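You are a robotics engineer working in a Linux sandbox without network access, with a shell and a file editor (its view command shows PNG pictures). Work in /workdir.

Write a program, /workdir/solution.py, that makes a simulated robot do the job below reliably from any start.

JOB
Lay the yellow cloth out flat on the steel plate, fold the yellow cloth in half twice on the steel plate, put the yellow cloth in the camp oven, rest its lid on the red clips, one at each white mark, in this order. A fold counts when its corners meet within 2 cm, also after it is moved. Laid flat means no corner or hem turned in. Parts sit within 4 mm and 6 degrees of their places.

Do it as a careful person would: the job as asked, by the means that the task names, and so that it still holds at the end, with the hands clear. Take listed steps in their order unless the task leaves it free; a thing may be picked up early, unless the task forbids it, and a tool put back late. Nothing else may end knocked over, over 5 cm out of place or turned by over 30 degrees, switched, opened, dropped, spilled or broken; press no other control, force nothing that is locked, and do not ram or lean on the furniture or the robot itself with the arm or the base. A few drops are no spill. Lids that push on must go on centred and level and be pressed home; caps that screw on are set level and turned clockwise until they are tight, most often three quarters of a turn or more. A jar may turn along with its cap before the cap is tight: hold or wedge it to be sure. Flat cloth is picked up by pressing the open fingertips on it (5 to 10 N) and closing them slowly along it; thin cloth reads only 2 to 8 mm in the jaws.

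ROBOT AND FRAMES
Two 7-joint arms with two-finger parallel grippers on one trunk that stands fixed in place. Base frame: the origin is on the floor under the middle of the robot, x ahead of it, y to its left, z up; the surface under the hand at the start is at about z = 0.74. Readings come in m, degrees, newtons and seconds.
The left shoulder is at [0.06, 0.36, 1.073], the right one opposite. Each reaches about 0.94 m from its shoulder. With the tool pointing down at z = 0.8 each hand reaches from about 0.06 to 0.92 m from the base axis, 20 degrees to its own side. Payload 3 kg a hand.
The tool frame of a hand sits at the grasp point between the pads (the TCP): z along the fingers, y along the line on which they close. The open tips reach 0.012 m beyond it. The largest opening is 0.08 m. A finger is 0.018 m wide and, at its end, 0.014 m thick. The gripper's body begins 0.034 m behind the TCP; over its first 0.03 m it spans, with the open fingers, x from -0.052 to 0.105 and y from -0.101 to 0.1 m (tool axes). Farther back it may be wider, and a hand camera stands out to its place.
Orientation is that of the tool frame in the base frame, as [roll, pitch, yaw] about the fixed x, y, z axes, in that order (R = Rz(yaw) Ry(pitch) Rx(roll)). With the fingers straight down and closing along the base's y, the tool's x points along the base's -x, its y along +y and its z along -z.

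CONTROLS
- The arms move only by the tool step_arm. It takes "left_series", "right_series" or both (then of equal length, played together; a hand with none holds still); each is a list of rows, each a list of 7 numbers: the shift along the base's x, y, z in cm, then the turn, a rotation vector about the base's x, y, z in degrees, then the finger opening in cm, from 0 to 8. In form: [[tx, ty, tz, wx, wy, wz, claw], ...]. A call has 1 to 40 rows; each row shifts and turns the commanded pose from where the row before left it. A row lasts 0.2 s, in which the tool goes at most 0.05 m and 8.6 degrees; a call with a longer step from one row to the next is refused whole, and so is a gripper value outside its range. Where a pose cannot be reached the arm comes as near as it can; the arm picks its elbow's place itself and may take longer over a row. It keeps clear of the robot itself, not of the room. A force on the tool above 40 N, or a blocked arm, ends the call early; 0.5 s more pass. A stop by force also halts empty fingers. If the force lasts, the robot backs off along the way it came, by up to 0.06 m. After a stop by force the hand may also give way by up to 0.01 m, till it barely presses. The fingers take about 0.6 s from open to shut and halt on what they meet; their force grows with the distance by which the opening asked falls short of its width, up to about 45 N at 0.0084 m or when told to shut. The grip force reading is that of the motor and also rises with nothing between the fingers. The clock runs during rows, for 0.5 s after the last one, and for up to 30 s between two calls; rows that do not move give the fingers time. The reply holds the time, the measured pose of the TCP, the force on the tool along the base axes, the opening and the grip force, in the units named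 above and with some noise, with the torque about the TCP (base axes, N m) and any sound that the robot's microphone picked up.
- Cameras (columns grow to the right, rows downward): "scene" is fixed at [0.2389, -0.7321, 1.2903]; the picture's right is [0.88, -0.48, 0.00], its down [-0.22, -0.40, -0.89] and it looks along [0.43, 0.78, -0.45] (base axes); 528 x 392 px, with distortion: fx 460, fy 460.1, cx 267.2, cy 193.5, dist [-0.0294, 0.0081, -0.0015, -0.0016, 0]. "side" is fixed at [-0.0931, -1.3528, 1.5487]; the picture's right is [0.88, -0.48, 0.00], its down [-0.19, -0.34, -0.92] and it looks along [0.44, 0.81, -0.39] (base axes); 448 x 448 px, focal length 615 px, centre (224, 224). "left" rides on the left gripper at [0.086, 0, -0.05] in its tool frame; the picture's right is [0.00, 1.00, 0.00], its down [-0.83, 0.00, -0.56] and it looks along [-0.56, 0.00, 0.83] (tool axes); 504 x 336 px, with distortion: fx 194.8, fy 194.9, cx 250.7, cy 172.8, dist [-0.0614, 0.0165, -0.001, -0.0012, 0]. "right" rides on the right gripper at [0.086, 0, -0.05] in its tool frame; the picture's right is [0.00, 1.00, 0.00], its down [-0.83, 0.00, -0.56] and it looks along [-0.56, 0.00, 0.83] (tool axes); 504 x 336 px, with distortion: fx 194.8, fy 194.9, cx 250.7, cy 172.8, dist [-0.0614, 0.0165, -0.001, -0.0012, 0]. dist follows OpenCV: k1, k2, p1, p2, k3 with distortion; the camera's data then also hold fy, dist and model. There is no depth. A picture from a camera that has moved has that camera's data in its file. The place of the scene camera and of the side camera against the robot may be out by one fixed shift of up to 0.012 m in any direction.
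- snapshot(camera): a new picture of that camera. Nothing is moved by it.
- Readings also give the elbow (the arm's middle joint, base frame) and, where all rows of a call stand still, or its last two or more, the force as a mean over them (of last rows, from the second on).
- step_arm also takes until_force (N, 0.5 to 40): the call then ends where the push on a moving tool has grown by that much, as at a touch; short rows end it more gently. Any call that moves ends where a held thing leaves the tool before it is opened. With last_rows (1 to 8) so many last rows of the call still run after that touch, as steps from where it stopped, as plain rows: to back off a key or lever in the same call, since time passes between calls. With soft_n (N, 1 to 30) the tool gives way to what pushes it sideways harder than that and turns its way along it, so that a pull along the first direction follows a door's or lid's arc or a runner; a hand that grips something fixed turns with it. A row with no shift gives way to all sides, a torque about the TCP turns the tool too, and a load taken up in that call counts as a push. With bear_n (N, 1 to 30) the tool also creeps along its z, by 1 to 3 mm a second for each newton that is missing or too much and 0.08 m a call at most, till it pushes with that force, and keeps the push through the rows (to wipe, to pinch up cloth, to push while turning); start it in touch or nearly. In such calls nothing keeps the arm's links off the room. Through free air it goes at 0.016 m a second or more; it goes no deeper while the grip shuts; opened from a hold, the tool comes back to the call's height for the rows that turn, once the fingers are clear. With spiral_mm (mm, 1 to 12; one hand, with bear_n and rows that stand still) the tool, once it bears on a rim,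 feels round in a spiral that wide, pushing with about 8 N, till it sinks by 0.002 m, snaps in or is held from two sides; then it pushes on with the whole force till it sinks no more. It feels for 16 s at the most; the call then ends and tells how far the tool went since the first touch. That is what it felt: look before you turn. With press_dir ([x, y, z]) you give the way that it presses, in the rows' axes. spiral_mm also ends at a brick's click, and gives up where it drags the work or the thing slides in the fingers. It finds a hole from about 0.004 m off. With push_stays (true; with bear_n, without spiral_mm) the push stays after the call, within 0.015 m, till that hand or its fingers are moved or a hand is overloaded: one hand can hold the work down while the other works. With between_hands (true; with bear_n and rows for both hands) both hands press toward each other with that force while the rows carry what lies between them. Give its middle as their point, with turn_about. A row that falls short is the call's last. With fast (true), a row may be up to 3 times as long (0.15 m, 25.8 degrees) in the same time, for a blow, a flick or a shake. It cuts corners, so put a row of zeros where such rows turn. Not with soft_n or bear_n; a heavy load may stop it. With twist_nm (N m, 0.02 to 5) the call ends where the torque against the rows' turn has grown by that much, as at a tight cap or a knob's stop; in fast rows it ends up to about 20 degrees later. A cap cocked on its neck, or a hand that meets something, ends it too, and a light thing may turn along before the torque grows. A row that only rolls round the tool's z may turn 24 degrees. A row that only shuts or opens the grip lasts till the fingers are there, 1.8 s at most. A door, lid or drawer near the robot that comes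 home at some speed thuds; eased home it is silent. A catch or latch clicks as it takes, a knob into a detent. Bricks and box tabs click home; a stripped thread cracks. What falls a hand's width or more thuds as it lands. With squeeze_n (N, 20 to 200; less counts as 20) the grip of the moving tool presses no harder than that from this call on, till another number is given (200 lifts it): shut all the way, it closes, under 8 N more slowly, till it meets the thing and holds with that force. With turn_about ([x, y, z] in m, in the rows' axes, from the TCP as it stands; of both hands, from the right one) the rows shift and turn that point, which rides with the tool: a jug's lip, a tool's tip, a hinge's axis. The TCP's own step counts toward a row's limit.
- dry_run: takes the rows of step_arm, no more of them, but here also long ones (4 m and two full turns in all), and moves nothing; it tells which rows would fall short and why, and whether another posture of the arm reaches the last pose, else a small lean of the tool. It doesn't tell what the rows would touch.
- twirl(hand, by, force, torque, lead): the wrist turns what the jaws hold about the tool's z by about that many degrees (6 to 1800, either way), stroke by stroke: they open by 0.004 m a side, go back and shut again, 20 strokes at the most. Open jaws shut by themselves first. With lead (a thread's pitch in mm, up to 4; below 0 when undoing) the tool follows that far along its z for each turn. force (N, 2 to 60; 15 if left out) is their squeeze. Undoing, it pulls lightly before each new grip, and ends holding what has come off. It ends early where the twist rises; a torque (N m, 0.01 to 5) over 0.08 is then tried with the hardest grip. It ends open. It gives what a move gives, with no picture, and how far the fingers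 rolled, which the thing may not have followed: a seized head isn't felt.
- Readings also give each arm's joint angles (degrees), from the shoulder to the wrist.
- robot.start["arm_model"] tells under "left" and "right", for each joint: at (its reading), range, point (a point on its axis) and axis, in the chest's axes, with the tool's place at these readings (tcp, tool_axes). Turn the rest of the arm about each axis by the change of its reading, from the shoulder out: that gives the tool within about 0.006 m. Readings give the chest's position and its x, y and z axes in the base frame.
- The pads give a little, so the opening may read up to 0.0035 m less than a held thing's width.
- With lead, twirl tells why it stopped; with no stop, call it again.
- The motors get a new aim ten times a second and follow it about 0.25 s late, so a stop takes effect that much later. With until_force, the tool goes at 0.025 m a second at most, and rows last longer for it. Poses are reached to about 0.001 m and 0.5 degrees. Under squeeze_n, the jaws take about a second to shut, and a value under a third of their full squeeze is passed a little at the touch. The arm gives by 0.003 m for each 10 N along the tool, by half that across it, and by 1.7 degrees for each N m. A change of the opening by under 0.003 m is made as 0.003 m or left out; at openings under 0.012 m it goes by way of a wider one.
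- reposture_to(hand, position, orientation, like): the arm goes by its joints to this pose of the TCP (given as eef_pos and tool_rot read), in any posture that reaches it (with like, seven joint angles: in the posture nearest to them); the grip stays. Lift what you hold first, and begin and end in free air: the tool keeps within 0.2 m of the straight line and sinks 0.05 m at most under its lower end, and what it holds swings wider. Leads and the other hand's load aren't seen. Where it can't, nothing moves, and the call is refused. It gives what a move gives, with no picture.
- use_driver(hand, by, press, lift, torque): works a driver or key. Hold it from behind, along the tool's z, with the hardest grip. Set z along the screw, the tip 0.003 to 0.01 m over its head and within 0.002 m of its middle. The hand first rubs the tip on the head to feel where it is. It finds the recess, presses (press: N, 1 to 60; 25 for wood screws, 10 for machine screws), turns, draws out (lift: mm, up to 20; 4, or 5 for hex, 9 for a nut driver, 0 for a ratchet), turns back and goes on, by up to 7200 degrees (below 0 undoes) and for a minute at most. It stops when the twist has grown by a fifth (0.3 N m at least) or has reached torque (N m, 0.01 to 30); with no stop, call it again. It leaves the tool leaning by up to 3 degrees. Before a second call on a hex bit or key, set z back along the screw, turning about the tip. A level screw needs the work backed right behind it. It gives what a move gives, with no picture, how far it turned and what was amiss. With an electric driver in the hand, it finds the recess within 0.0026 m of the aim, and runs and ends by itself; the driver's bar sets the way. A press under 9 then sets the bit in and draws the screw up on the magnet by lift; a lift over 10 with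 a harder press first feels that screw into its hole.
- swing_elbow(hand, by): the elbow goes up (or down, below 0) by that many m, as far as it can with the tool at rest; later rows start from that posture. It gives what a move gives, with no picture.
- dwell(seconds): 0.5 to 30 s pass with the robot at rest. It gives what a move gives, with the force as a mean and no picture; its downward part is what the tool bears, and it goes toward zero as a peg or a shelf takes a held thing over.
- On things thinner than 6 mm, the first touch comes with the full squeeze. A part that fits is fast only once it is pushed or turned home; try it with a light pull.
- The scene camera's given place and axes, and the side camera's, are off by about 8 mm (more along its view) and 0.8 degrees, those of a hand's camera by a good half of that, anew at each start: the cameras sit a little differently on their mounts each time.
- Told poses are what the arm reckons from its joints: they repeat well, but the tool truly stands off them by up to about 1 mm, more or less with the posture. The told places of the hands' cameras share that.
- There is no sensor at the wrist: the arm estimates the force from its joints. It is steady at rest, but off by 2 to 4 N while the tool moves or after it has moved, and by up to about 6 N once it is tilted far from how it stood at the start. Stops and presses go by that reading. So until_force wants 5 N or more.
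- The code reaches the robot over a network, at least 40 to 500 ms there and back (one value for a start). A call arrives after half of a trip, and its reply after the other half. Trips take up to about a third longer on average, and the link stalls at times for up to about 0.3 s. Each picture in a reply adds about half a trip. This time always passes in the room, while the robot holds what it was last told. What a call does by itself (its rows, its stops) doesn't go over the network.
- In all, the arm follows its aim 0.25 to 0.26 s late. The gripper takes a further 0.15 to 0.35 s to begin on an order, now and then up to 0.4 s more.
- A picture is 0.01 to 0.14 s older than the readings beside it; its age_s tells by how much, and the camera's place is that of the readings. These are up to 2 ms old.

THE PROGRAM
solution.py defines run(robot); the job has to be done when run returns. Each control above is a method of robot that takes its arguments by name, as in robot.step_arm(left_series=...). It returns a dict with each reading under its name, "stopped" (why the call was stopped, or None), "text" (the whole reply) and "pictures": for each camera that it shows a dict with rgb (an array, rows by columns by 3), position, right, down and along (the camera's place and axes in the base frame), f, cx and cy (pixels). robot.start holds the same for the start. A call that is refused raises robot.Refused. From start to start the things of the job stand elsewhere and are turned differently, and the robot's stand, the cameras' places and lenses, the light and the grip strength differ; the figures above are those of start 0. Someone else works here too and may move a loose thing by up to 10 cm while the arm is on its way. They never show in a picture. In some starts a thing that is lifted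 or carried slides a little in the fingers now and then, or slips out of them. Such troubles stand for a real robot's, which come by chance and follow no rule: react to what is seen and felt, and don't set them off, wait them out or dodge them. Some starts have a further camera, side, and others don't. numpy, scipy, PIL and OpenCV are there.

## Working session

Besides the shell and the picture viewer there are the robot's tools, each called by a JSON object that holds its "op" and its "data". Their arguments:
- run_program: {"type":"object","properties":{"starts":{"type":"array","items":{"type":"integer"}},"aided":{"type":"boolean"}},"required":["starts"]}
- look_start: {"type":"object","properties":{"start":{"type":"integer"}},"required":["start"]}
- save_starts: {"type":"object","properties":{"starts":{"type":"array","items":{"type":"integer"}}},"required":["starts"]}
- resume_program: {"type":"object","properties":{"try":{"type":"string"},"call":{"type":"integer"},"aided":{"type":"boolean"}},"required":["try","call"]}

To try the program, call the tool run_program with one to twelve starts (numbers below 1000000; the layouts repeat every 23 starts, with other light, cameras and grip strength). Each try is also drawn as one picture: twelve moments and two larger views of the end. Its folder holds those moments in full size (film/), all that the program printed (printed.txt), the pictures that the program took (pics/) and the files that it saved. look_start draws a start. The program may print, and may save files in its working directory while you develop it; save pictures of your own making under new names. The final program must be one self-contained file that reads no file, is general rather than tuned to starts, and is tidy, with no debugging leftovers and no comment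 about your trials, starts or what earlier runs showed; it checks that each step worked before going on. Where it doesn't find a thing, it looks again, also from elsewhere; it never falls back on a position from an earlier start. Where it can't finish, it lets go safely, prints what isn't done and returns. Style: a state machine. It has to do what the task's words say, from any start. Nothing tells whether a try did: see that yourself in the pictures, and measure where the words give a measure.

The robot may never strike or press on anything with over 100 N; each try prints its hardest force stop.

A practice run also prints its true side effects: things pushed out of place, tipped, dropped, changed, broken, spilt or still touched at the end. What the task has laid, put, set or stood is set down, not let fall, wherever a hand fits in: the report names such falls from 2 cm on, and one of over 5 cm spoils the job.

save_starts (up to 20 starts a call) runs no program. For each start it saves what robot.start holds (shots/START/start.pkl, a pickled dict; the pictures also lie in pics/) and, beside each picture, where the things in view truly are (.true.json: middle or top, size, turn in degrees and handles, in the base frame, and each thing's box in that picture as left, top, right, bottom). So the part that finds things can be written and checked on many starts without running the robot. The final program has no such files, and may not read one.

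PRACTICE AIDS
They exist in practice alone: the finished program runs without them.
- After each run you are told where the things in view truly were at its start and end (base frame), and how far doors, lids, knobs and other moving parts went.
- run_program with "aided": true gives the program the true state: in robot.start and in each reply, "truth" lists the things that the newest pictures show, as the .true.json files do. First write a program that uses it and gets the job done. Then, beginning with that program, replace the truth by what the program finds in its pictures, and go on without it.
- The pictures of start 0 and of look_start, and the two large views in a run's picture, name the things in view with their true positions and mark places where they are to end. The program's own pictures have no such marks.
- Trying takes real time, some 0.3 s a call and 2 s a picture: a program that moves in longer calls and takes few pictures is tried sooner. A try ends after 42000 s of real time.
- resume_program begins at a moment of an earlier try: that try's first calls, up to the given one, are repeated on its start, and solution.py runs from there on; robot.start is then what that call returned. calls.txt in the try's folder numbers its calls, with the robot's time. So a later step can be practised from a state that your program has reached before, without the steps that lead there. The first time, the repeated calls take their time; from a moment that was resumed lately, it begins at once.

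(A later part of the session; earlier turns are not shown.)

```bash
cd /workdir/dev; wc -l src/*.py; cat src/80_job.py
```

```text
   105 src/10_base.py
   119 src/20_view.py
   108 src/30_plate.py
   231 src/40_cloth.py
   210 src/50_oven.py
   195 src/60_arms.py
   375 src/70_laundry.py
   197 src/75_fitter.py
   208 src/77_gleaner.py
   550 src/80_job.py
  2298 total
# ---------------------------------------------------------------- the job

# Poses (x, y, z, yaw, lean) from which each hand looks over the table, with its camera turned to several sides
SURVEY = {'left': [(0.66, 0.40, 1.00, 0, -10), (0.70, 0.12, 0.96, 0, -20), (0.72, 0.10, 0.92, -90, 0), (0.74, 0.24, 0.97, -179, -20)],
          'right': [(0.66, -0.22, 1.00, 0, -10), (0.68, 0.03, 0.96, 0, -10), (0.70, 0.05, 0.92, 90, 0), (0.66, -0.02, 0.97, 179, -25)]}
# Places (u, v) beside the plate over which a hand searches its own half of the table
VANTAGES = ((0.08, 0.35), (-0.05, 0.47), (0.12, 0.15), (-0.08, 0.2), (0.0, 0.0))
HANDY = 0.755                   # the oven's distance from the right shoulder at which all of its rim is in easy reach
FLAT_HOME = (-0.012, 0.03)      # the flat cloth's place on the plate
IRON_HOME = (-0.052, 0.055)     # and where the left hand reaches all of its corners
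TURNTABLE = (-0.04, 0.045)      # and where it can be turned right round
STEPS = ('lay the cloth out flat', 'fold it once', 'fold it again', 'put it in the oven', 'set the clips', 'rest the lid on them')
# How often a state may be entered, if not the usual number of times
USUAL_LIMIT = 10
LIMITS = dict(survey=3, find_things=6, inspect=90, spread=50, smooth=30, hang=15, check_corners=20, iron=15,
              offer_end=20, offer=20, check_clips=50, take_clip=14, set_clip=25, check_clip=25, find_clip=30, stand_clip=50)
MOST_KNOCKS = 6                 # unforeseen stops by force after which the job is given up


class Job:
    """The state machine. Each state is a method that does one thing and returns the next state."""

    def __init__(self, robot):
        self.arms = Arms(robot)
        self.troubles = (Trouble, robot.Refused, ValueError, IndexError, cv2.error)    # the last three from unreadable pictures
        self.plate = self.laundry = self.fitter = self.gleaner = self.views = None
        self.done = 0               # how many of the STEPS
        self.visits = Counter()
        self.cloth = self.box = self.cloth_place = self.depth = self.offered = None
        self.last_lay = None        # how the cloth came to lie: 'drawn', 'out', 'smoothed', 'curled' or 'folded'
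        self.misses = self.slides = self.draws = self.fumbles = 0
        self.raised, self.ironed = [], np.zeros(4)
        self.quarters = None        # by how many right angles the flat cloth is turned before it is folded
        self.oven = self.oven_start = self.clips_place = self.lid_place = None
        self.grip = self.mark = self.seat = None
        self.stray = None           # where a clip that is on neither rail nor rim was last

    def run(self):
        state = self.survey
        while state and self.visits[state.__name__] < LIMITS.get(state.__name__, USUAL_LIMIT) and self.arms.knocks < MOST_KNOCKS:
            self.visits[state.__name__] += 1
            try:
                TAG[0] = state.__name__
                state = state()
            except self.troubles as trouble:
                LOGFAIL(state)
                print(f'{state.__name__}: {trouble}')
                state = self.recovery(state)
        self.finish()

    def recovery(self, state):
        """The state from which to go on after trouble in this one."""
        if self.laundry is None:
            return self.survey
        if state == self.find_things:
            return state
        if self.done < 4:
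            self.laundry.put_down()
            return self.inspect
        if self.done > 4:
            return self.rescue_lid
        if self.gleaner.has_clip():
            return self.park_clip
        with suppress(Trouble):
            self.arms.work(('right',), [SPAN] * 2)
        if self.stray is None and state in (self.take_clip, self.set_clip, self.check_clip, self.park_clip):
            self.stray = self.arms.tcp('right')[:2]
        return self.check_clip if state == self.set_clip and self.seat is not None else self.check_clips

    def finish(self):
        """Set down whatever is still held, take the hands away and tell how far the job got."""
        if self.laundry:
            with suppress(Trouble):
                if self.done < 4:
                    self.laundry.put_down()
                elif self.done > 4:
                    self.park_lid()
                elif self.gleaner.has_clip():
                    self.park_clip()
            with suppress(Trouble):
                self.arms.rise(HANDS, self.plate.z + 0.19)
                self.arms.move({hand: self.laundry.aside(hand) for hand in HANDS})
        print('Not done: ' + ', '.join(STEPS[self.done:]) if self.done < len(STEPS) else 'The job is done.')

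    # ---- finding things

    def tour(self):
        """Views of the table from both hands."""
        arms, views = self.arms, {hand: [] for hand in HANDS}
        arms.rise(HANDS, SURFACE_Z + 0.15)
        park = {hand: Pose(np.array([0.55, 0.05 + 0.3 * SIDE[hand], 1.0]), tool(0), 8) for hand in HANDS}
        (arms.travel if self.plate else arms.move)(park)
        for hand in HANDS[::-1]:
            for x, y, z, yaw, lean in SURVEY[hand]:
                arms.move({hand: Pose((x, y, z), tool(yaw, lean))}, {hand: Pose()})
                views[hand].append(arms.look(hand))
            arms.move({hand: park[hand]})
        return views

    def search(self, see, hands, last):
        """What see(hand, place) finds at its last known place, or else from one vantage after another."""
        tries = [] if last is None else [(min(hands, key=lambda hand: length(last - SHOULDER[hand])), last)]
        for hand, place in tries + [(hand, self.plate.point(u, v * SIDE[hand])) for hand in hands for u, v in VANTAGES]:
            other = HANDS[hand == 'left']
            if length(self.arms.tcp(other) - self.laundry.aside(other).place) > 0.03:
                self.arms.rise((other,), self.plate.z + 0.19)
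                self.arms.move({other: self.laundry.aside(other)})
            with suppress(Trouble):
                return see(hand, place)
        raise Trouble('it is not to be found')

    def see_oven(self, back=0.055):
        centre, yaw = (self.oven.centre, self.oven.yaw) if self.oven else (None, None)
        self.oven, view = self.search(lambda _, place: self.fitter.see_oven(place, yaw, back), ('right',), centre)
        self.gleaner.oven = self.oven
        return view

    def spot_cloth(self, views):
        sights = []
        for view in views['left'] + views['right']:
            with suppress(Trouble):
                sights.append(Cloth(view, self.plate.point(0.08, 0), 0.62, self.plate))
        if not sights:
            raise Trouble('the cloth is not on the table')
        self.cloth_place = max(sights, key=lambda cloth: (cloth.whole, cloth.area)).centre

    def spot_rail(self, views):
        """The clips that stand on their rail."""
        clips = max((find_rail_clips(view, self.plate.centre, self.plate.z) for view in views), key=len)
        clips = [clip for clip in clips if length(clip.place - self.oven.centre) > RIM]
        if not clips:
            raise Unseen('no clip is in sight')
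        self.clips_place = np.median([clip.place for clip in clips], 0)
        return clips

    def survey(self):
        views = self.tour()
        self.arms.mounts, plate = calibrate(views, find_plate(views['left'] + views['right']))
        plate.brink = find_brink(views['left'] + views['right'], plate)
        self.plate, self.views = plate, views
        self.laundry, self.fitter = Laundry(self.arms, plate), Fitter(self.arms, plate)
        self.gleaner = Gleaner(self.fitter, plate)
        return self.find_things

    def find_things(self):
        views, self.views = self.views or self.tour(), None
        self.spot_cloth(views)
        self.see_oven()
        clips = np.array([clip.place for clip in self.spot_rail(views['right'])])
        self.gleaner.rail = fit_line(clips)
        self.laundry.obstacles = [(self.oven.centre, RIM + 0.025)] + [(place, 0.035) for place in clips]
        return self.inspect

    # ---- the cloth

    def inspect(self):
        """Look at the cloth and choose what it needs next."""
        plate, laundry = self.plate, self.laundry
        try:
            self.cloth = laundry.see(self.cloth_place)
            if not self.cloth.whole:
                self.cloth = laundry.see(self.cloth.centre)
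        except Unseen:
            return self.find_things
        self.box = box = self.cloth.box()
        on_plate = np.abs(plate.local(self.cloth.centre)).max() < plate.half.min() - 0.02
        self.cloth_place = None if on_plate else self.cloth.centre
        LOGBOX(self)
        if self.done >= 2 and self.cloth.overhangs:
            return self.draw_in
        if self.done >= 2 and box.fits(CLOTH / 2 + 0.003, CLOTH / 2 + 0.003, 0.013, 0.013) and box.size.sum() < CLOTH + 0.0115:
            self.done, self.depth = 3, box.size[0]
            return self.draw_oven if self.oven_start is None else self.offer
        if self.done >= 2 and box.size.max() < 0.65 * CLOTH:
            return self.reopen
        lengthwise = int(box.size[0] > box.size[1])
        if self.done in (1, 2) and box.fits(CLOTH, CLOTH / 2, 0.017, np.roll((0.016, 0.01, 0.01, 0.016), -lengthwise)):
            self.done = 2
            return self.reopen if self.fumbles >= 3 else self.offer_end if lengthwise else self.turn_strip
        self.done, share = 0, self.cloth.area / CLOTH ** 2
        if not on_plate:
            return self.hang
        if self.last_lay != 'curled' and box.fits(CLOTH, CLOTH, 0.0125, 0.025):
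            home = length(box.centre - plate.point(*FLAT_HOME)) < 0.02 and abs(wrap(box.yaw - plate.yaw, 90)) < 5
            return self.check_corners if home else self.smooth
        if self.last_lay == 'out' and share > 0.85:
            return self.smooth
        return self.unfold if self.last_lay in ('drawn', 'out') and share < 0.57 else self.spread

    def hang(self):
        """Draw the cloth out by one point."""
        def fit(grip):
            u = self.plate.local(grip[0])[0]
            return length(grip[0] - SHOULDER['left']) < PLUMB_REACH and u > self.plate.brink + 0.03

        grips = sorted(self.cloth.single_grips(), key=fit, reverse=True)
        self.last_lay, self.slides, self.draws, self.misses = None, 0, 0, self.misses + 1
        OUT.append('h')
        self.laundry.hang_by_one(*grips[(self.misses - 1) % len(grips)])
        self.misses, self.cloth_place = 0, None
        return self.inspect

    def unfold(self):
        """Lift the top layer by its middle, so that a doubled cloth falls open."""
        self.last_lay, self.slides, self.draws = None, 0, 0
        OUT.append('unfold')
        self.laundry.hang_by_one(self.cloth.centre, unit(self.plate.yaw))
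        return self.inspect

    def reopen(self):
        """Take a badly folded cloth by its near right corner and draw it out."""
        box = self.box
        self.done, self.last_lay, self.slides, self.draws = 0, 'drawn', 0, 0
        OUT.append('R')
        self.laundry.hang_by_one(box.corner(2) - 0.04 * box.diagonal(2), unit(box.yaw))
        return self.inspect

    def spread(self):
        """Take the best hem with both hands and spread the cloth from it; if need be, first slide that hem toward the robot.

        A flap that runs across the held hem stays as it is, so a whole hem is best; and a
        hem at the side is preferred where the near one has brought no gain.
        """
        laundry, cloth = self.laundry, self.cloth
        stuck = not self.slides and (self.last_lay == 'smoothed' or self.draws >= 2)

        def askew(grips):
            return wrap(self.plate.yaw - 15 - grips.yaw)

        def worth(grips):
            return (grips.worth + 0.12 * grips.whole + 0.085 * (stuck and 50 < abs(askew(grips)) < 130)
                    + 0.03 * laundry.can_take(grips) - (0.0006 if self.slides else 0.00025) * abs(askew(grips)))

        grips = max((grips for grips in cloth.hem_grips() if self.slides < 4 or laundry.can_take(grips)), key=worth, default=None)
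        if grips is None:
            return self.hang
        if not laundry.can_take(grips):
            way = laundry.way_to_take(cloth, grips) if abs(askew(grips)) < 65 else None
            shift, turn = way or (self.plate.point(*TURNTABLE) - cloth.centre, askew(grips))
            self.slides += 1
            OUT.append('s%.0f' % turn)
            laundry.slide(cloth.centre, cloth.centre + shift, turn)
            return self.inspect
        last, self.last_lay, self.slides = self.last_lay, None, 0
        self.ironed, self.quarters = np.zeros(4), None
        spacing = laundry.take_hem(grips)
        if last not in ('smoothed', 'curled') and spacing > (0.125 if last == 'drawn' else 0.155):
            laundry.lay_out(spacing, grips.overhang(spacing))
            self.last_lay, self.draws = 'out', 0
        else:
            laundry.draw_over_edge(spacing, grips.overhang(spacing))
            self.last_lay, self.draws = 'drawn', self.draws + 1
        OUT.append(self.last_lay[0] + '%.0f' % (1000 * spacing))
        return self.inspect

    def smooth(self):
        """Slide the cloth to its place on the plate; going away from the robot, this also turns out what is tucked under."""
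        plate, box = self.plate, self.box
        u = max(FLAT_HOME[0], plate.local(box.centre)[0] + 0.045) if self.last_lay == 'out' else FLAT_HOME[0]
        goal, turn = plate.point(u, FLAT_HOME[1]), wrap(plate.yaw - box.yaw, 90)
        lead = 0.025 * unit(heading(goal - box.centre))
        self.last_lay = 'smoothed'
        OUT.append('sm')
        self.laundry.slide(box.centre + lead, goal + spin(UP, turn)[:2, :2] @ lead, turn)
        return self.inspect

    def check_corners(self):
        """The cloth is flat if no corner stands up or is turned in."""
        heights, gaps = self.laundry.corner_heights(self.box), self.box.corner_gaps
        LOGEARS(self, heights, gaps)
        self.raised = [k for k in range(4) if (heights[k] > 0.009 or gaps[k] > 0.007) and not self.ironed[k]
                       or heights[k] > 0.014 and self.ironed[k] < 2]
        if self.raised:
            return self.iron
        if heights.max() > 0.016 or gaps.max() > 0.0095:
            self.last_lay = 'curled'
            return self.spread

        def harm(quarters):
            return np.maximum(np.roll(heights, quarters) - 0.005, 0) @ (1, 0, 1, 1) + 0.0015 * (quarters != 0)

        self.quarters = min((0, -1, 1, 2), key=harm) if self.quarters is None else 0
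        if self.quarters:
            return self.turn_square
        self.done = 1
        return self.fold_once

    def turn_square(self):
        """Turn a corner that keeps curling up to the near left, from where it ends beneath all other layers."""
        OUT.append('Q%d' % self.quarters)
        self.ironed = np.roll(self.ironed, self.quarters)
        self.laundry.slide(self.box.centre, self.plate.point(*FLAT_HOME), wrap(self.plate.yaw - self.box.yaw + 90 * self.quarters))
        return self.inspect

    def iron(self):
        box = self.box
        if any(length(box.corner(k) - SHOULDER['left']) > 0.86 for k in self.raised):
            goal = self.plate.point(*IRON_HOME)
            self.laundry.slide(box.centre, goal, 0)
            box.centre = goal
        for k in self.raised:
            self.ironed[k] += 1
            self.laundry.iron(box.corner(k), box.diagonal(k))
        return self.inspect

    def fold_once(self):
        self.last_lay, self.fumbles = 'folded', 0
        self.laundry.fold_square(self.box)
        return self.inspect

    def turn_strip(self):
        """Turn the cloth, folded once, so that one end of this strip points to the robot."""
        OUT.append('t')
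        self.laundry.slide(self.box.centre, self.plate.point(TURNTABLE[0], STRIP_LANE), self.plate.yaw - 90 - self.box.yaw)
        return self.inspect

    def draw_in(self):
        """Slide the folded cloth away from the table's edge."""
        OUT.append('in')
        self.laundry.slide(self.cloth.centre, self.cloth.centre + 0.05 * unit(self.plate.yaw), 0)
        return self.inspect

    def stands_out(self, depth, goal):
        """If the folded cloth, of this depth, stands out so far over the table's edge: how it lies. Else it is slid there."""
        plate, box = self.plate, self.box
        u, v = plate.local(box.centre)
        overhang, turn = plate.brink + depth - u - box.size[0] / 2, box.yaw - plate.yaw
        if abs(overhang - goal) < 0.0035 and abs(turn) < 0.4 / depth and abs(v - STRIP_LANE) < 0.012:
            return overhang, v - np.radians(turn) * (u - plate.brink), turn
        OUT.append('o')
        self.laundry.slide(box.centre, plate.point(u + overhang - goal, STRIP_LANE), -turn)
        self.box = self.laundry.see().box()
        return None

    def offer_end(self):
        self.offered = self.stands_out(CLOTH, STRIP_END)
        return self.fold_again if self.offered else self.offer_end

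    def fold_again(self):
        LOGSTRIP(self)
        self.fumbles += 1
        self.laundry.take_end(*self.offered)
        self.laundry.fold_strip(self.offered[1])
        return self.inspect

    def offer(self):
        self.offered = self.stands_out(self.depth, STACK_END)
        return self.stow if self.offered else self.offer

    def stow(self):
        self.see_oven()
        self.laundry.take_overhang(self.offered[1])
        self.laundry.lay_in(self.oven)
        return self.check_stowed

    def check_stowed(self):
        """The cloth has to lie on the oven's floor as the square that it was; else it is taken out again."""
        view = self.see_oven(back=0)
        self.cloth = Cloth(view, self.oven.centre, 0.16, self.plate, self.plate.z + OVEN_FLOOR + 0.003)
        self.box = box = self.cloth.box()
        LOGBOX(self)
        if box.fits(CLOTH / 2, CLOTH / 2, 0.016, 0.017) and length(box.centre - self.oven.centre) < 0.04:
            self.done = 4
            return self.check_clips
        self.done, self.last_lay, self.cloth_place = 0, None, None
        self.laundry.take_out(self.oven)
        return self.inspect

    # ---- the oven and the clips

    def draw_oven(self):
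        """Draw the oven a little toward the right arm, if the far marks are not in easy reach."""
        self.see_oven()
        oven, arm = self.oven, self.oven.centre - SHOULDER['right']
        turn = np.clip(wrap(heading(arm) + 34 - oven.yaw, 72), -20, 0)
        shift = np.clip(max(length(arm) - HANDY, 0.1 * np.radians(-turn)), 0, max(0.04, length(arm) - HANDY - 0.02))
        self.oven_start = oven
        if shift > 0.008:
            self.fitter.draw_oven(oven, -shift * unit(heading(arm)), turn)
            self.oven = Oven(oven.centre - shift * unit(heading(arm)), oven.yaw + turn)
            self.see_oven()
        return self.inspect if self.done < 4 else self.check_clips

    def check_clips(self):
        """Look which marks still lack a clip, and choose the farthest."""
        view = self.see_oven()
        oven = self.oven
        seen = find_clips(view, oven.centre, RIM + 0.03, self.plate.z + RIM_TOP + CLIP_BACK)
        taken = np.array([any(length(clip.place - place) < 0.02 for clip in seen) for place in ring(oven.centre, RIM, oven.marks)])
        self.gleaner.taken = taken
        if taken.all():
            self.done = 5
            return self.fetch_lid
        self.mark = max(oven.marks[~taken], key=lambda mark: unit(mark)[0])
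        if length(oven.centre - SHOULDER['right']) > HANDY + 0.035:
            return self.draw_oven
        return self.take_clip if self.stray is None else self.find_clip

    def take_clip(self):
        fitter, z = self.fitter, self.plate.z + RAIL_TOP

        def see(hand, place):
            return self.spot_rail([fitter.look_down(hand, place, z + 0.175, opening=8)])

        clip = min(self.search(see, ('right',), self.clips_place), key=lambda clip: clip.place[1])
        return self.lift_clip(clip, z, wrap(clip.yaw + 90, 180))

    def lift_clip(self, clip, seat, toward):
        self.grip = self.fitter.take_clip(self.fitter.see_clip(clip.place, seat + CLIP_BACK, toward), seat, toward)
        self.stray = self.seat = None
        return self.set_clip

    def set_clip(self):
        self.seat = self.fitter.see_mark(self.oven, self.mark)
        self.fitter.set_clip(self.seat, self.plate.z + RIM_TOP, self.fitter.facing(self.oven, self.mark), self.grip)
        return self.check_clip

    def check_clip(self):
        """A clip that is off its mark or askew is set anew."""
        z, toward = self.plate.z + RIM_TOP, self.fitter.facing(self.oven, self.mark)
        clip = self.fitter.see_clip(self.seat, z + CLIP_BACK, toward)
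        OUT.append('/%.1f' % (1000 * length(clip.place - self.seat)))
        if length(clip.place - self.seat) > 0.003 or np.abs(clip.size - CLIP).max() > 0.003:
            return self.lift_clip(clip, z, toward)
        self.stray = None
        return self.check_clips

    def park_clip(self):
        self.gleaner.set_down(-30)
        self.stray = self.gleaner.bench
        return self.check_clips

    def find_clip(self):
        """Look for a loose clip and bring it to the bench."""
        gleaner, last, self.stray = self.gleaner, self.stray, None
        clip, floor = gleaner.find(last)
        LOGSTRAY(self, clip, floor)
        self.stray = clip.place
        if floor == self.plate.z + RIM_TOP:
            return self.lift_clip(clip, floor, self.fitter.facing(self.oven, heading(clip.place - self.oven.centre)))
        if gleaner.on_bench(clip):
            return self.stand_clip
        grip = gleaner.grip(clip, floor)
        if grip:
            gleaner.take(grip[0])
            gleaner.set_down(grip[1])
            self.stray = gleaner.bench
            return self.stand_clip
        if length(clip.place - self.oven.centre) > RIM:
            raise Trouble('the hand has no room at the loose clip')
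        OUT.append('rake')
        gleaner.rake(clip, (-1) ** self.visits['find_clip'])
        return self.find_clip

    def stand_clip(self):
        """Turn the clip on the bench over till it stands on its legs."""
        clip, across, mouth = self.gleaner.attitude(self.stray)
        self.stray = clip.place
        if mouth[2] < -0.5:
            return self.lift_clip(clip, self.plate.z + CLIP_LEG, wrap(clip.yaw + 90, 180))
        if not self.gleaner.on_bench(clip):
            return self.find_clip
        self.gleaner.turn_over(clip, heading(mouth) if mouth[2] < 0.5 else 100 + wrap(heading(across) - 100, 180))
        self.stray = self.gleaner.bench
        return self.stand_clip

    # ---- the lid

    def handover(self):
        """A free place on the plate that both hands reach."""
        def cost(place):
            crowding = max(0.0, RIM + LID + 0.04 - length(place - self.oven.centre))
            return 10 * crowding + 10 * max(0.0, length(place - SHOULDER['right']) - PLUMB_REACH + 0.01) + length(place - self.plate.centre)

        return min((self.plate.point(u, v) for u, v in product(np.arange(-0.15, 0, 0.01), np.arange(-0.03, 0.12, 0.01))), key=cost)

    def fetch_lid(self):
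        """Bring the lid within reach of the right hand."""
        fitter, z = self.fitter, self.plate.z

        def see(hand, place):
            lid = fitter.see_lid(hand, place, z)
            if length(lid.centre - self.oven.centre) < RIM:
                raise Unseen('this is the oven and not its lid')
            return lid

        lid = self.search(see, HANDS, self.lid_place)
        self.lid_place, goal = lid.centre, self.handover()
        if length(lid.centre - SHOULDER['right']) < PLUMB_REACH + 0.005:
            return self.rest_lid
        if length(lid.centre - SHOULDER['left']) > PLUMB_REACH + 0.005:
            way = np.linspace(lid.centre, goal if length(lid.centre - SHOULDER['left']) < 0.92 else SHOULDER['left'], 200)
            self.lid_place = next((place for place in way if length(place - SHOULDER['left']) < PLUMB_REACH - 0.008), goal)
            fitter.draw_lid(lid, self.lid_place)
            return self.fetch_lid
        self.move_lid('left', lid, Lid(goal, self.plate.yaw + 90, z))
        return self.rest_lid

    def move_lid(self, hand, lid, goal):
        try:
            self.fitter.take_lid(hand, lid)
            short = self.fitter.carry_lid(hand, goal)
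            OUT.append('dz%.0f' % (1000 * short))
            if abs(short) > 0.0045:
                raise Trouble('the lid does not come down on its seat')
        finally:
            self.lid_place = self.arms.tcp(hand)[:2]
        self.fitter.leave_lid(hand)

    def rest_lid(self):
        self.see_oven(back=0)
        lid = self.fitter.see_lid('right', self.lid_place, self.plate.z)
        if length(lid.centre - SHOULDER['right']) > PLUMB_REACH + 0.005:
            return self.fetch_lid
        self.move_lid('right', lid, Lid(self.oven.centre, self.oven.yaw, self.plate.z + LID_SEAT))
        return self.check_lid

    def check_lid(self):
        seat = Lid(self.oven.centre, self.oven.yaw, self.plate.z + LID_SEAT)
        lid = self.fitter.see_lid('right', seat.centre, seat.z)
        LOGLID(self, lid, seat)
        if length(lid.centre - seat.centre) > 0.003 or abs(wrap(lid.yaw - seat.yaw, 180)) > 4:
            self.move_lid('right', lid, seat)
            return self.check_lid
        self.done = 6
        return None

    def park_lid(self):
        """Set the lid down on the plate, if a hand holds it."""
        for hand in filter(self.arms.holds, HANDS):
            self.lid_place = self.handover()
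            self.fitter.carry_lid(hand, Lid(self.lid_place, self.plate.yaw + 90, self.plate.z))
            self.fitter.leave_lid(hand)

    def rescue_lid(self):
        """After trouble with the lid: set it down on the plate, wherever it is, and check the clips again."""
        arms, fitter, z = self.arms, self.fitter, self.plate.z
        free = Lid(self.handover(), self.plate.yaw + 90, z)
        self.park_lid()
        arms.work(HANDS, [5, 5])
        arms.rise(HANDS, z + 0.19)
        if self.lid_place is not None and length(self.lid_place - self.oven.centre) < RIM / 2:
            place, self.lid_place = self.lid_place, None
            self.move_lid('right', fitter.see_lid('right', place, z + LID_SEAT + 0.004), free)
        self.done = 4
        return self.check_clips


def run(robot):
    Job(robot).run()
```

```bash
cd /workdir/dev; cat src/70_laundry.py
```

```text
# ---------------------------------------------------------------- handling the cloth

STRIP_HOME = (-0.113, 0.04)     # the place on the plate of the cloth folded once
STRIP_LANE = 0.015              # the v along which it is folded again
STRIP_END = 0.0155              # how far its end is to stand out over the table's edge for that
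STACK_END = 0.025               # and that of the cloth folded twice, to be taken to the oven
HEM_SIDE = 0.025                # it is taken so far to the left of its middle, toward its four corners
NARROW = 0.15                   # closer together than this, both hands turn their cameras outward


class Laundry:
    """What the hands do to the cloth. Places are given in the plate's axes u and v."""

    def __init__(self, arms, plate):
        self.arms, self.plate = arms, plate
        self.obstacles = []     # centre and radius of what the right hand has to keep clear of
        self.outward = False    # whether the right hand's camera points away from the left hand
        self.felt_z = plate.z   # the plate's height as last felt through the cloth

    def spot(self, u, v, height):
        return at(self.plate.point(u, v), self.plate.z + height)

    def aside(self, hand):
        return Pose(self.spot(-0.2, -0.03 + 0.33 * SIDE[hand], 0.25))

    def pair(self, middle, spacing, yaw=0.0, pitch=0.0, roll=0.0, opening=None):
        """Both hands side by side across the heading yaw, their fingers closing along it; roll lowers the left one."""
        swing = tipped(yaw, pitch) @ tipped(yaw - 90, roll)
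        across = swing @ at(unit(yaw + 90), 0) * spacing / 2
        if self.outward:
            lean = np.interp(spacing, (CLOSEST, 0.105, NARROW), (20, 13, 10))
            right = tool(yaw + 90, np.interp(spacing, (0.13, NARROW), (20, 10)))
        else:
            lean = np.interp(spacing, (NARROW, 0.18), (15, 10))
            right = tool(yaw - 90, -lean)
        return {'left': Pose(middle + across, swing @ tool(yaw - 90, lean), opening),
                'right': Pose(middle - across, swing @ right, opening)}

    def see(self, around=None):
        """Look down on the cloth, by default on the plate."""
        around = self.plate.point(-0.02, 0.04) if around is None else around
        arm = around - [0.125, 0] - SHOULDER['left']
        place = SHOULDER['left'] + arm * np.clip(length(arm), 0.5, 0.78) / length(arm)
        self.arms.rise(HANDS, self.plate.z + 0.1)
        self.arms.move({'right': self.aside('right'), 'left': Pose(at(self.arms.tcp('left'), self.plate.z + 0.14))})
        self.arms.travel({'left': Pose(at(place, self.plate.z + 0.275), tool(-179, -34), 8)})
        self.arms.move({'left': Pose()}, {'left': Pose()})
        return Cloth(self.arms.look('left'), around, 0.28, self.plate)

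    def approach(self, hand, pose):
        """Bring one hand to just over a pose, with the other one out of its way."""
        other = HANDS[hand == 'left']
        self.arms.move({other: self.aside(other)})
        self.arms.travel({hand: Pose(at(pose.place, self.plate.z + 0.14), pose.axes, pose.opening)})
        self.arms.arrive({hand: Pose(at(pose.place, self.plate.z + 0.045), pose.axes)})

    def approach_pair(self, middle, spacing, yaw, opening):
        """Bring both hands to just over a pair of points; sharp angles are taken only low down, where the arms clear each other."""
        def way(height, spacing, yaw):
            return self.pair(at(middle, self.plate.z + height), spacing, yaw, opening=opening)

        mild = max(yaw, -45)
        start = way(0.22, spacing, mild)
        for hand, pose in start.items():
            pose.place = self.spot(-0.12, 0.02 + 0.17 * SIDE[hand], 0.22)
        self.arms.travel(start)
        self.arms.move(way(0.15, spacing + 0.04, mild), way(0.13, spacing, mild), way(0.11, spacing, yaw))
        self.arms.arrive(way(0.045, spacing, yaw))

    def press(self, hands, force):
        arms = self.arms
        high = {hand: Pose(at(arms.tcp(hand), self.plate.z + 0.018)) for hand in hands if arms.tcp(hand)[2] > self.plate.z + 0.02}
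        if high:
            arms.move(high, step=0.02)
        arms.work(hands, [arms.opening[hands[0]]] * 7, bear_n=force)

    def pinch(self, hands, drift=None, force=7):
        """Press open fingers on the cloth and close them; with drift, the finger on that side stays where it is."""
        arms, shift = self.arms, (0, 0, 0) if drift is None else at(drift * 0.0025, 0)
        self.press(hands, force)
        for _ in range(4):
            widest = 100 * max(arms.width(hand) for hand in hands)
            with suppress(Slipped):
                arms.work(hands, [*np.arange(widest - 0.5, 0.2, -0.5), 0], shift, bear_n=force)
                break
        arms.shut(hands, bear_n=force)
        self.check_hold(hands)

    def check_hold(self, hands):
        if not all(self.arms.holds(hand) for hand in hands):
            raise Slipped('the cloth is not in the fingers')

    def let_go(self, hands, shift):
        self.arms.work(hands, [1, 2, 3, 4, 5, 5], shift)

    def put_down(self):
        """Lower onto the plate whatever hangs from the hands, and open them."""
        arms, plate = self.arms, self.plate
        hands = [hand for hand in HANDS if arms.holds(hand)]
        if hands:
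            middle = np.mean([arms.tcp(hand) for hand in hands], 0)
            if middle[2] > plate.z + 0.04 or plate.local(middle)[0] < plate.brink + 0.02:
                v = 0.04 if 'left' in hands else -0.03
                path = (at(middle, max(middle[2], plate.z + 0.24)), self.spot(-0.15, v, 0.26), self.spot(-0.075, v, 0.06))
                with suppress(Trouble):
                    for hand in set(HANDS) - set(hands):
                        arms.move({hand: Pose(arms.tcp(hand) + 0.04 * UP, opening=4)}, {hand: self.aside(hand)})
                for point in path:
                    shift = point - np.mean([arms.tcp(hand) for hand in hands], 0)
                    with suppress(Trouble):
                        arms.move({hand: Pose(arms.tcp(hand) + shift) for hand in hands}, step=0.03)
        with suppress(Trouble):
            self.let_go(HANDS, (0, 0, 0.003))

    def slide(self, grip, goal, turn):
        """Press the left hand's open fingers on the cloth at grip, carry that point to goal and turn it."""
        start = min(-15, 45 - abs(turn) / 2) - turn / 2
        self.approach('left', Pose(grip, tool(start), 8))
        self.press(('left',), 6)
        goal = at(goal, self.arms.tcp('left')[2])
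        self.felt_z = goal[2] - TIP - 0.001
        self.arms.move({'left': Pose(goal, tool(start + np.clip(turn, -60, 60)))}, {'left': Pose(goal, tool(start + turn))},
                       step=0.008, turn=4, bear_n=6)

    def corner_heights(self, box):
        """How high each corner stands, from how its outline shifts between two views to either side of this one."""
        arms, middle, aside, tips = self.arms, self.arms.tcp('left'), 0.13, []
        for side in (1, -1):
            arms.move({'left': Pose(middle + at(side * aside * unit(self.plate.yaw + 90), 0))}, {'left': Pose()}, {'left': Pose()})
            view = arms.look('left')
            outline = Cloth(view, box.centre, 0.2, self.plate).outline
            tips.append([((outline - box.centre) @ box.diagonal(k)).max() for k in range(4)])
        return np.subtract(*tips) * (-1, -1, 1, 1) * (view.place[2] - self.plate.z) / (np.sqrt(2) * aside)

    def iron(self, corner, outward):
        """Brush a raised corner outward with the shut left fingers, just clear of the cloth, and press it down."""
        arms, arm = self.arms, corner - SHOULDER['left']
        yaw = heading(arm) + (90 if heading(arm) > -12 and length(arm) > 0.72 else -90)
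        axes = tipped(heading(arm), np.interp(length(arm), (0.77, 0.85), (0, 18))) @ tool(yaw)

        def tips(inside):
            return corner - inside * outward - TIP * axes[:2, 2]

        self.approach('left', Pose(tips(0.06), axes, 0))
        self.press(('left',), 4)
        clear = arms.tcp('left')[2] + 0.004
        arms.move({'left': Pose(at(arms.tcp('left'), clear))}, {'left': Pose(at(tips(0.014), clear))}, step=0.008)
        with suppress(Unreachable):
            arms.work(('left',), [0] * 5, bear_n=8)

    def hang_by_one(self, place, inward):
        """Pick the cloth up at one point and draw it onto the plate over the table's edge."""
        arms, edge, lane = self.arms, self.plate.brink, 0.065
        arm = place - SHOULDER['left']
        if length(arm) < PLUMB_REACH:
            yaw = -63 + wrap(heading(inward) + 90 + 63, 180)
            side = np.sign(unit(yaw - 90) @ inward)
            self.approach('left', Pose(place, tool(yaw), 4))
            self.pinch(('left',), inward)
        else:
            side = 1
            self.approach('left', Pose(place, tool(heading(arm), 30), 4))
            self.pinch(('left',))
        axes, v = tool(self.plate.yaw - 90 * side), self.plate.local(place)[1]
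        arms.move({'left': Pose(at(arms.tcp('left'), self.plate.z + 0.16))},
                  {'left': Pose(self.spot(edge + 0.06, 0.85 * v, 0.34))},
                  {'left': Pose(self.spot(edge + 0.06, 0.35 * v + 0.65 * lane, 0.34), axes)}, step=0.04)
        arms.work(('left',), [0] * 2)
        if arms.width('left') < 0.0015:
            raise Slipped('too little of the cloth is in the fingers')
        out = -0.08 if arms.width('left') < 0.0042 else 0.045     # a thick bunch may slip: it stays over the table
        arms.move(*[{'left': Pose(self.spot(edge + u, lane, height))}
                    for u, height in ((out, 0.33), (out, 0.26), (out + 0.03, 0.16), (out + 0.13, 0.1), (0.23, 0.05))],
                  {'left': Pose(self.spot(edge + 0.31, lane, 0.035), tipped(self.plate.yaw, 15) @ axes)}, step=0.035)
        self.let_go(('left',), (0, 0, 0.003))

    def turns_outward(self, grips):
        return grips.spacing < NARROW or wrap(grips.yaw - self.plate.yaw) < -8

    def can_take(self, grips, spare=0.0):
        """Whether both hands get at these grips on the plate, with so much to spare."""
        yaw, outward = wrap(grips.yaw - self.plate.yaw), self.turns_outward(grips)
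        left, right = grips.points
        bulk = [right + (0.12 if outward else 0.04) * unit(grips.yaw - 90), right + 0.09 * unit(grips.yaw)]
        room = all(length(point - centre) > radius + spare for point in bulk for centre, radius in self.obstacles)
        reach = all(length(point - SHOULDER[hand]) < PLUMB_REACH - 0.01 - spare for hand, point in zip(HANDS, grips.points))
        on_plate = all(u > 0.018 + spare - self.plate.half[0] and abs(v) < self.plate.half[1] - 0.018 - spare
                       for u, v in self.plate.local([left, right]))
        return room and reach and on_plate and -65 + 400 * spare < yaw < (5 if outward else 25) - 400 * spare

    def way_to_take(self, cloth, grips):
        """The least shift and turn of the cloth about its middle after which the grips can be taken; None if there is none."""
        def cost(move):
            return np.hypot(*move[:2]) + 0.0012 * abs(move[2])

        steps = np.arange(-0.12, 0.121, 0.015)
        for u, v, turn in sorted(product(steps, steps, range(-60, 61, 6)), key=cost):
            shift = self.plate.point(u, v) - self.plate.centre
            if self.can_take(grips.moved(cloth.centre, shift, turn), 0.014):
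                return shift, turn
        return None

    def take_hem(self, grips):
        """Pinch a hem with both hands, lift it and pull it taut; returns the hands' spacing."""
        arms = self.arms
        self.outward = self.turns_outward(grips)
        self.approach_pair(grips.middle, grips.spacing, grips.yaw, 4)
        self.pinch(HANDS, unit(grips.yaw))
        middle = (arms.tcp('left') + arms.tcp('right')) / 2
        spacing = grips.spacing + 0.002
        high = self.spot(-0.14, 0.04, 0.22)
        arms.move(self.pair(at(middle, self.plate.z + 0.08), spacing, grips.yaw), self.pair(high, spacing, self.plate.yaw), step=0.03)
        widest = CLOTH - np.maximum(grips.margins, 0.035).sum()
        if widest > spacing + 0.005:
            arms.move(self.pair(high, widest, self.plate.yaw), step=0.002, until_force=5)
            spacing = length(arms.tcp('left') - arms.tcp('right')) - 0.003
        self.check_hold(HANDS)
        return spacing

    def lane(self, overhang, spacing):
        """The v along which to carry a hem, so that the cloth lands on the plate and the right hand has room."""
        return max(0.02 - overhang, spacing / 2 - (0.005 if self.outward else 0.09))

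    def draw_over_edge(self, spacing, overhang):
        """Hang the cloth beyond the table's edge and draw it onto the plate; its far hem comes to lie nearest."""
        def way(u, height, pitch=0, roll=0, yaw=0):
            return self.pair(self.spot(self.plate.brink + u, v, height), spacing, self.plate.yaw + yaw, pitch, roll)

        v, roll = self.lane(overhang, spacing), np.clip(200 * overhang, -15, 15)
        self.arms.move(way(0.05, 0.28, 0, roll), way(-0.05, 0.29, 0, roll), way(-0.06, 0.18, 0, roll), step=0.04)
        self.check_hold(HANDS)
        self.arms.move(way(0.01, 0.13, 0, roll), way(0.14, 0.08, 5, roll / 2), way(0.21, 0.05, 15, 0, -4),
                       way(0.25, 0.034, 25, 0, -8), step=0.03)
        self.let_go(HANDS, (0, 0, 0.002))

    def lay_out(self, spacing, overhang):
        """Lift the cloth by its hem over the far side of the plate and lay it down toward the robot."""
        def way(u, height, pitch=0):
            return self.pair(self.spot(u, v, height), spacing, self.plate.yaw, pitch)

        arms, v = self.arms, self.lane(overhang, spacing)
        arms.move(way(-0.04, 0.25, 15), way(0.04, 0.275, 35), way(0.085, 0.27, 45), step=0.04)
        arms.move(way(0.1, 0.26, 50), step=0.007)
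        arms.work(HANDS, [0] * 3)
        self.check_hold(HANDS)
        arms.move(way(0.095, 0.245, 50), way(0.035, 0.21, 35), step=0.02)
        arms.move(way(-0.045, 0.13, 15), way(-0.115, 0.06), way(-0.142, 0.04), way(-0.145, 0.019), step=0.03)
        arms.work(HANDS, [0] * 2, bear_n=3)
        arms.work(HANDS, np.arange(0.7, 4.8, 0.5), at(-0.0027 * unit(self.plate.yaw), 0), bear_n=3)

    def fold_square(self, box):
        """Lift the flat cloth by the line that halves it, and draw the two hanging halves onto the plate over the table's edge."""
        def way(u, height, pitch=0):
            return self.pair(self.spot(u, STRIP_HOME[1], height), spacing, self.plate.yaw, pitch)

        arms, spacing, middle = self.arms, 0.2, box.centre
        edge, crease = self.plate.brink, STRIP_HOME[0] + CLOTH / 4 - 0.0175
        self.outward = False
        self.approach_pair(middle, spacing, box.yaw, 3.8)
        self.pinch(HANDS)
        arms.move(self.pair(at(middle, self.plate.z + 0.11), spacing, box.yaw), way(STRIP_HOME[0], 0.17), step=0.02)
        self.check_hold(HANDS)
        arms.move(way(edge - 0.055, 0.165), way(edge - 0.055, 0.06), step=0.025)
        arms.move(way(edge + 0.03, 0.05), way(crease - 0.022, 0.04, 5), way(crease, 0.026, 5), step=0.02)
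        arms.work(HANDS, [1, 2, 3, 3])
        arms.move(way(crease + 0.028, 0.028, 5), way(crease + 0.028, 0.05, 5), step=0.012)

    def end_pair(self, u, v, height, pitch, opening=0, turn=0):
        """Both hands at the strip's end, given by the tips of their nearer fingers; u counts from the table's edge."""
        yaw = self.plate.yaw + turn
        swing, across = tipped(yaw, pitch), at(0.053 * unit(yaw + 90), 0)
        middle = at(self.plate.point(self.plate.brink + u, v), self.felt_z + height) + swing @ at(opening / 200 * unit(yaw), TIP)
        return {hand: Pose(middle + SIDE[hand] * across, swing @ tool(yaw - 90 * SIDE[hand], 15), opening) for hand in HANDS}

    def take_end(self, overhang, v, turn):
        """Raise the end of the strip that stands out over the table's edge with the nearer fingers, and take it by its faces."""
        def way(u, height, pitch=26, opening=8):
            return self.end_pair(u, v - 0.002, height, pitch, opening, turn)

        arms, u = self.arms, min(0.006 - overhang, -0.005)
        start = way(0, 0, 0)
        for hand, pose in start.items():
            pose.place = self.spot(-0.12, 0.02 + 0.17 * SIDE[hand], 0.22)
        arms.travel(start)
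        arms.move(way(0.05, 0.15, 0), way(0, 0.08, 10), way(-0.03, 0.03), way(-0.03, -0.026), step=0.025, turn=5)
        arms.arrive(way(u, -0.026), step=0.008)
        arms.move(way(u, 0.011), way(u, 0.011), step=0.003)
        with suppress(Slipped):
            arms.move(way(u, 0.012, opening=0), step=0.002)
        arms.shut(HANDS)
        PIC(self, 'pinch')
        if not all(0.0019 < arms.width(hand) < 0.0031 for hand in HANDS):
            arms.move(way(u, 0.012, opening=3), way(-0.03, 0.012, opening=4), way(-0.02, 0.07, 10, 4), step=0.005)
            raise Trouble('the fingers do not hold just the two layers')

    def free_end(self, v):
        """How far from the table's edge the free end of the held strip lies, and the v of its middle."""
        ends, sides = [], []
        for hand in HANDS:
            cloth = Cloth(self.arms.look(hand), self.plate.point(self.plate.brink + 0.08, v), 0.11, self.plate, self.plate.z + 0.001)
            ahead, aside = ((self.plate.local(cloth.outline) - (self.plate.brink, v)) * (1, SIDE[hand])).T
            own = (0.015 < aside) & (aside < 0.05)
            ends.append(np.median(ahead[own & (ahead < ahead[own].min() + 0.01)]) + BLUR)
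            sides.append(SIDE[hand] * np.median(aside[(aside > 0.03) & (np.abs(ahead - ends[-1] - 0.025) < 0.012)]))
        LOGEND(self, v, ends, sides)
        return np.mean(ends), v + np.mean(sides) + 0.0025

    def fold_strip(self, v):
        """Hang the strip from its held end, draw its free end onto the plate, and lay the held end back on that."""
        def way(u, height, pitch=0, opening=0):
            return self.end_pair(u, v - 0.002, height, pitch, opening)

        arms = self.arms
        arms.move(way(0.01, 0.07, 20), way(0.03, 0.16, 10), way(0.02, 0.27, 5), step=0.02, turn=5)
        self.check_hold(HANDS)
        arms.move(way(-0.055, 0.28), way(-0.055, 0.2), way(0.02, 0.15), way(0.1, 0.135), way(0.207, 0.135),
                  way(0.175, 0.128, 8), way(0.14, 0.105, 16), way(0.14, 0.105, 16), step=0.02, turn=5)
        self.check_hold(HANDS)
        end, v = self.free_end(v)
        arms.move(way(end + 0.06, 0.06, 24), step=0.012)
        arms.arrive(way(end + 0.017, 0.016, 26), step=0.008)
        PIC(self, 'placed')
        arms.move(*[way(end + u, 0.016, 26, opening) for u, opening in ((0.014, 1), (0.008, 2), (-0.002, 3))], step=0.002)
        arms.move(way(end - 0.01, 0.06, 15, 3), step=0.012)

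    def take_overhang(self, v):
        """Take all layers by their faces where they stand out over the table's edge, and lift the cloth."""
        def tips(u, height, tilt, opening=None):
            axes = tipped(self.plate.yaw, tilt) @ tool(self.plate.yaw + 90)
            return {'right': Pose(self.spot(self.plate.brink + u, v + HEM_SIDE, height) - TIP * axes[:, 2], axes, opening)}

        arms = self.arms
        arms.move({'left': self.aside('left')})
        arms.travel(tips(0.02, 0.15, 0, 7))
        arms.move(tips(-0.02, 0.07, 50), tips(-0.035, 0.003, 50), step=0.03)
        arms.arrive(tips(0.012, 0.001, 50), step=0.012)
        with suppress(Slipped):
            arms.move(tips(-0.003, 0.005, 50, 0), step=0.002)
        arms.shut(('right',))
        if arms.width('right') < 0.002:
            raise Slipped('not all layers of the cloth are in the fingers')
        arms.move(tips(0.02, 0.065, 38), tips(0.06, 0.13, 15), tips(0.09, 0.18, 0), step=0.015, turn=5)
        self.check_hold(('right',))

    def lay_in(self, oven):
        """Draw the hanging cloth over the rim and onto the oven's floor."""
        arms, across = self.arms, heading(oven.centre - SHOULDER['right']) - 78

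        def way(ahead, height):
            place = oven.centre + ahead * unit(across) + HEM_SIDE * unit(across - 90)
            return {'right': Pose(at(place, self.plate.z + RIM_TOP + height), tool(across + 270))}

        arms.move(way(-0.19, 0.1), way(-0.18, 0.075), step=0.015, turn=5)
        self.check_hold(('right',))
        arms.move(way(-0.11, 0.05), way(-0.04, 0.003), way(-0.005, -0.02), way(0.033, -0.026), step=0.012)
        arms.work(('right',), [1, 2, 3, 4, 4])
        arms.rise(('right',), self.plate.z + RIM_TOP + 0.1)

    def take_out(self, oven):
        """Pinch the cloth in the middle of the oven and put it back on the plate."""
        arms, axes = self.arms, tool(180, -15)

        def tips(height):
            return {'right': Pose(at(oven.centre, self.plate.z + OVEN_FLOOR + height) - TIP * axes[:, 2], axes, 4)}

        arms.travel(tips(0.13))
        arms.move(tips(0.012), step=0.005, until_force=10)
        arms.work(('right',), [4] * 5, bear_n=7)
        with suppress(Slipped):
            arms.work(('right',), np.arange(3.5, -0.1, -0.5), bear_n=7)
        arms.shut(('right',), bear_n=7)
        arms.rise(('right',), self.plate.z + RIM_TOP + 0.2)
        self.put_down()
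```

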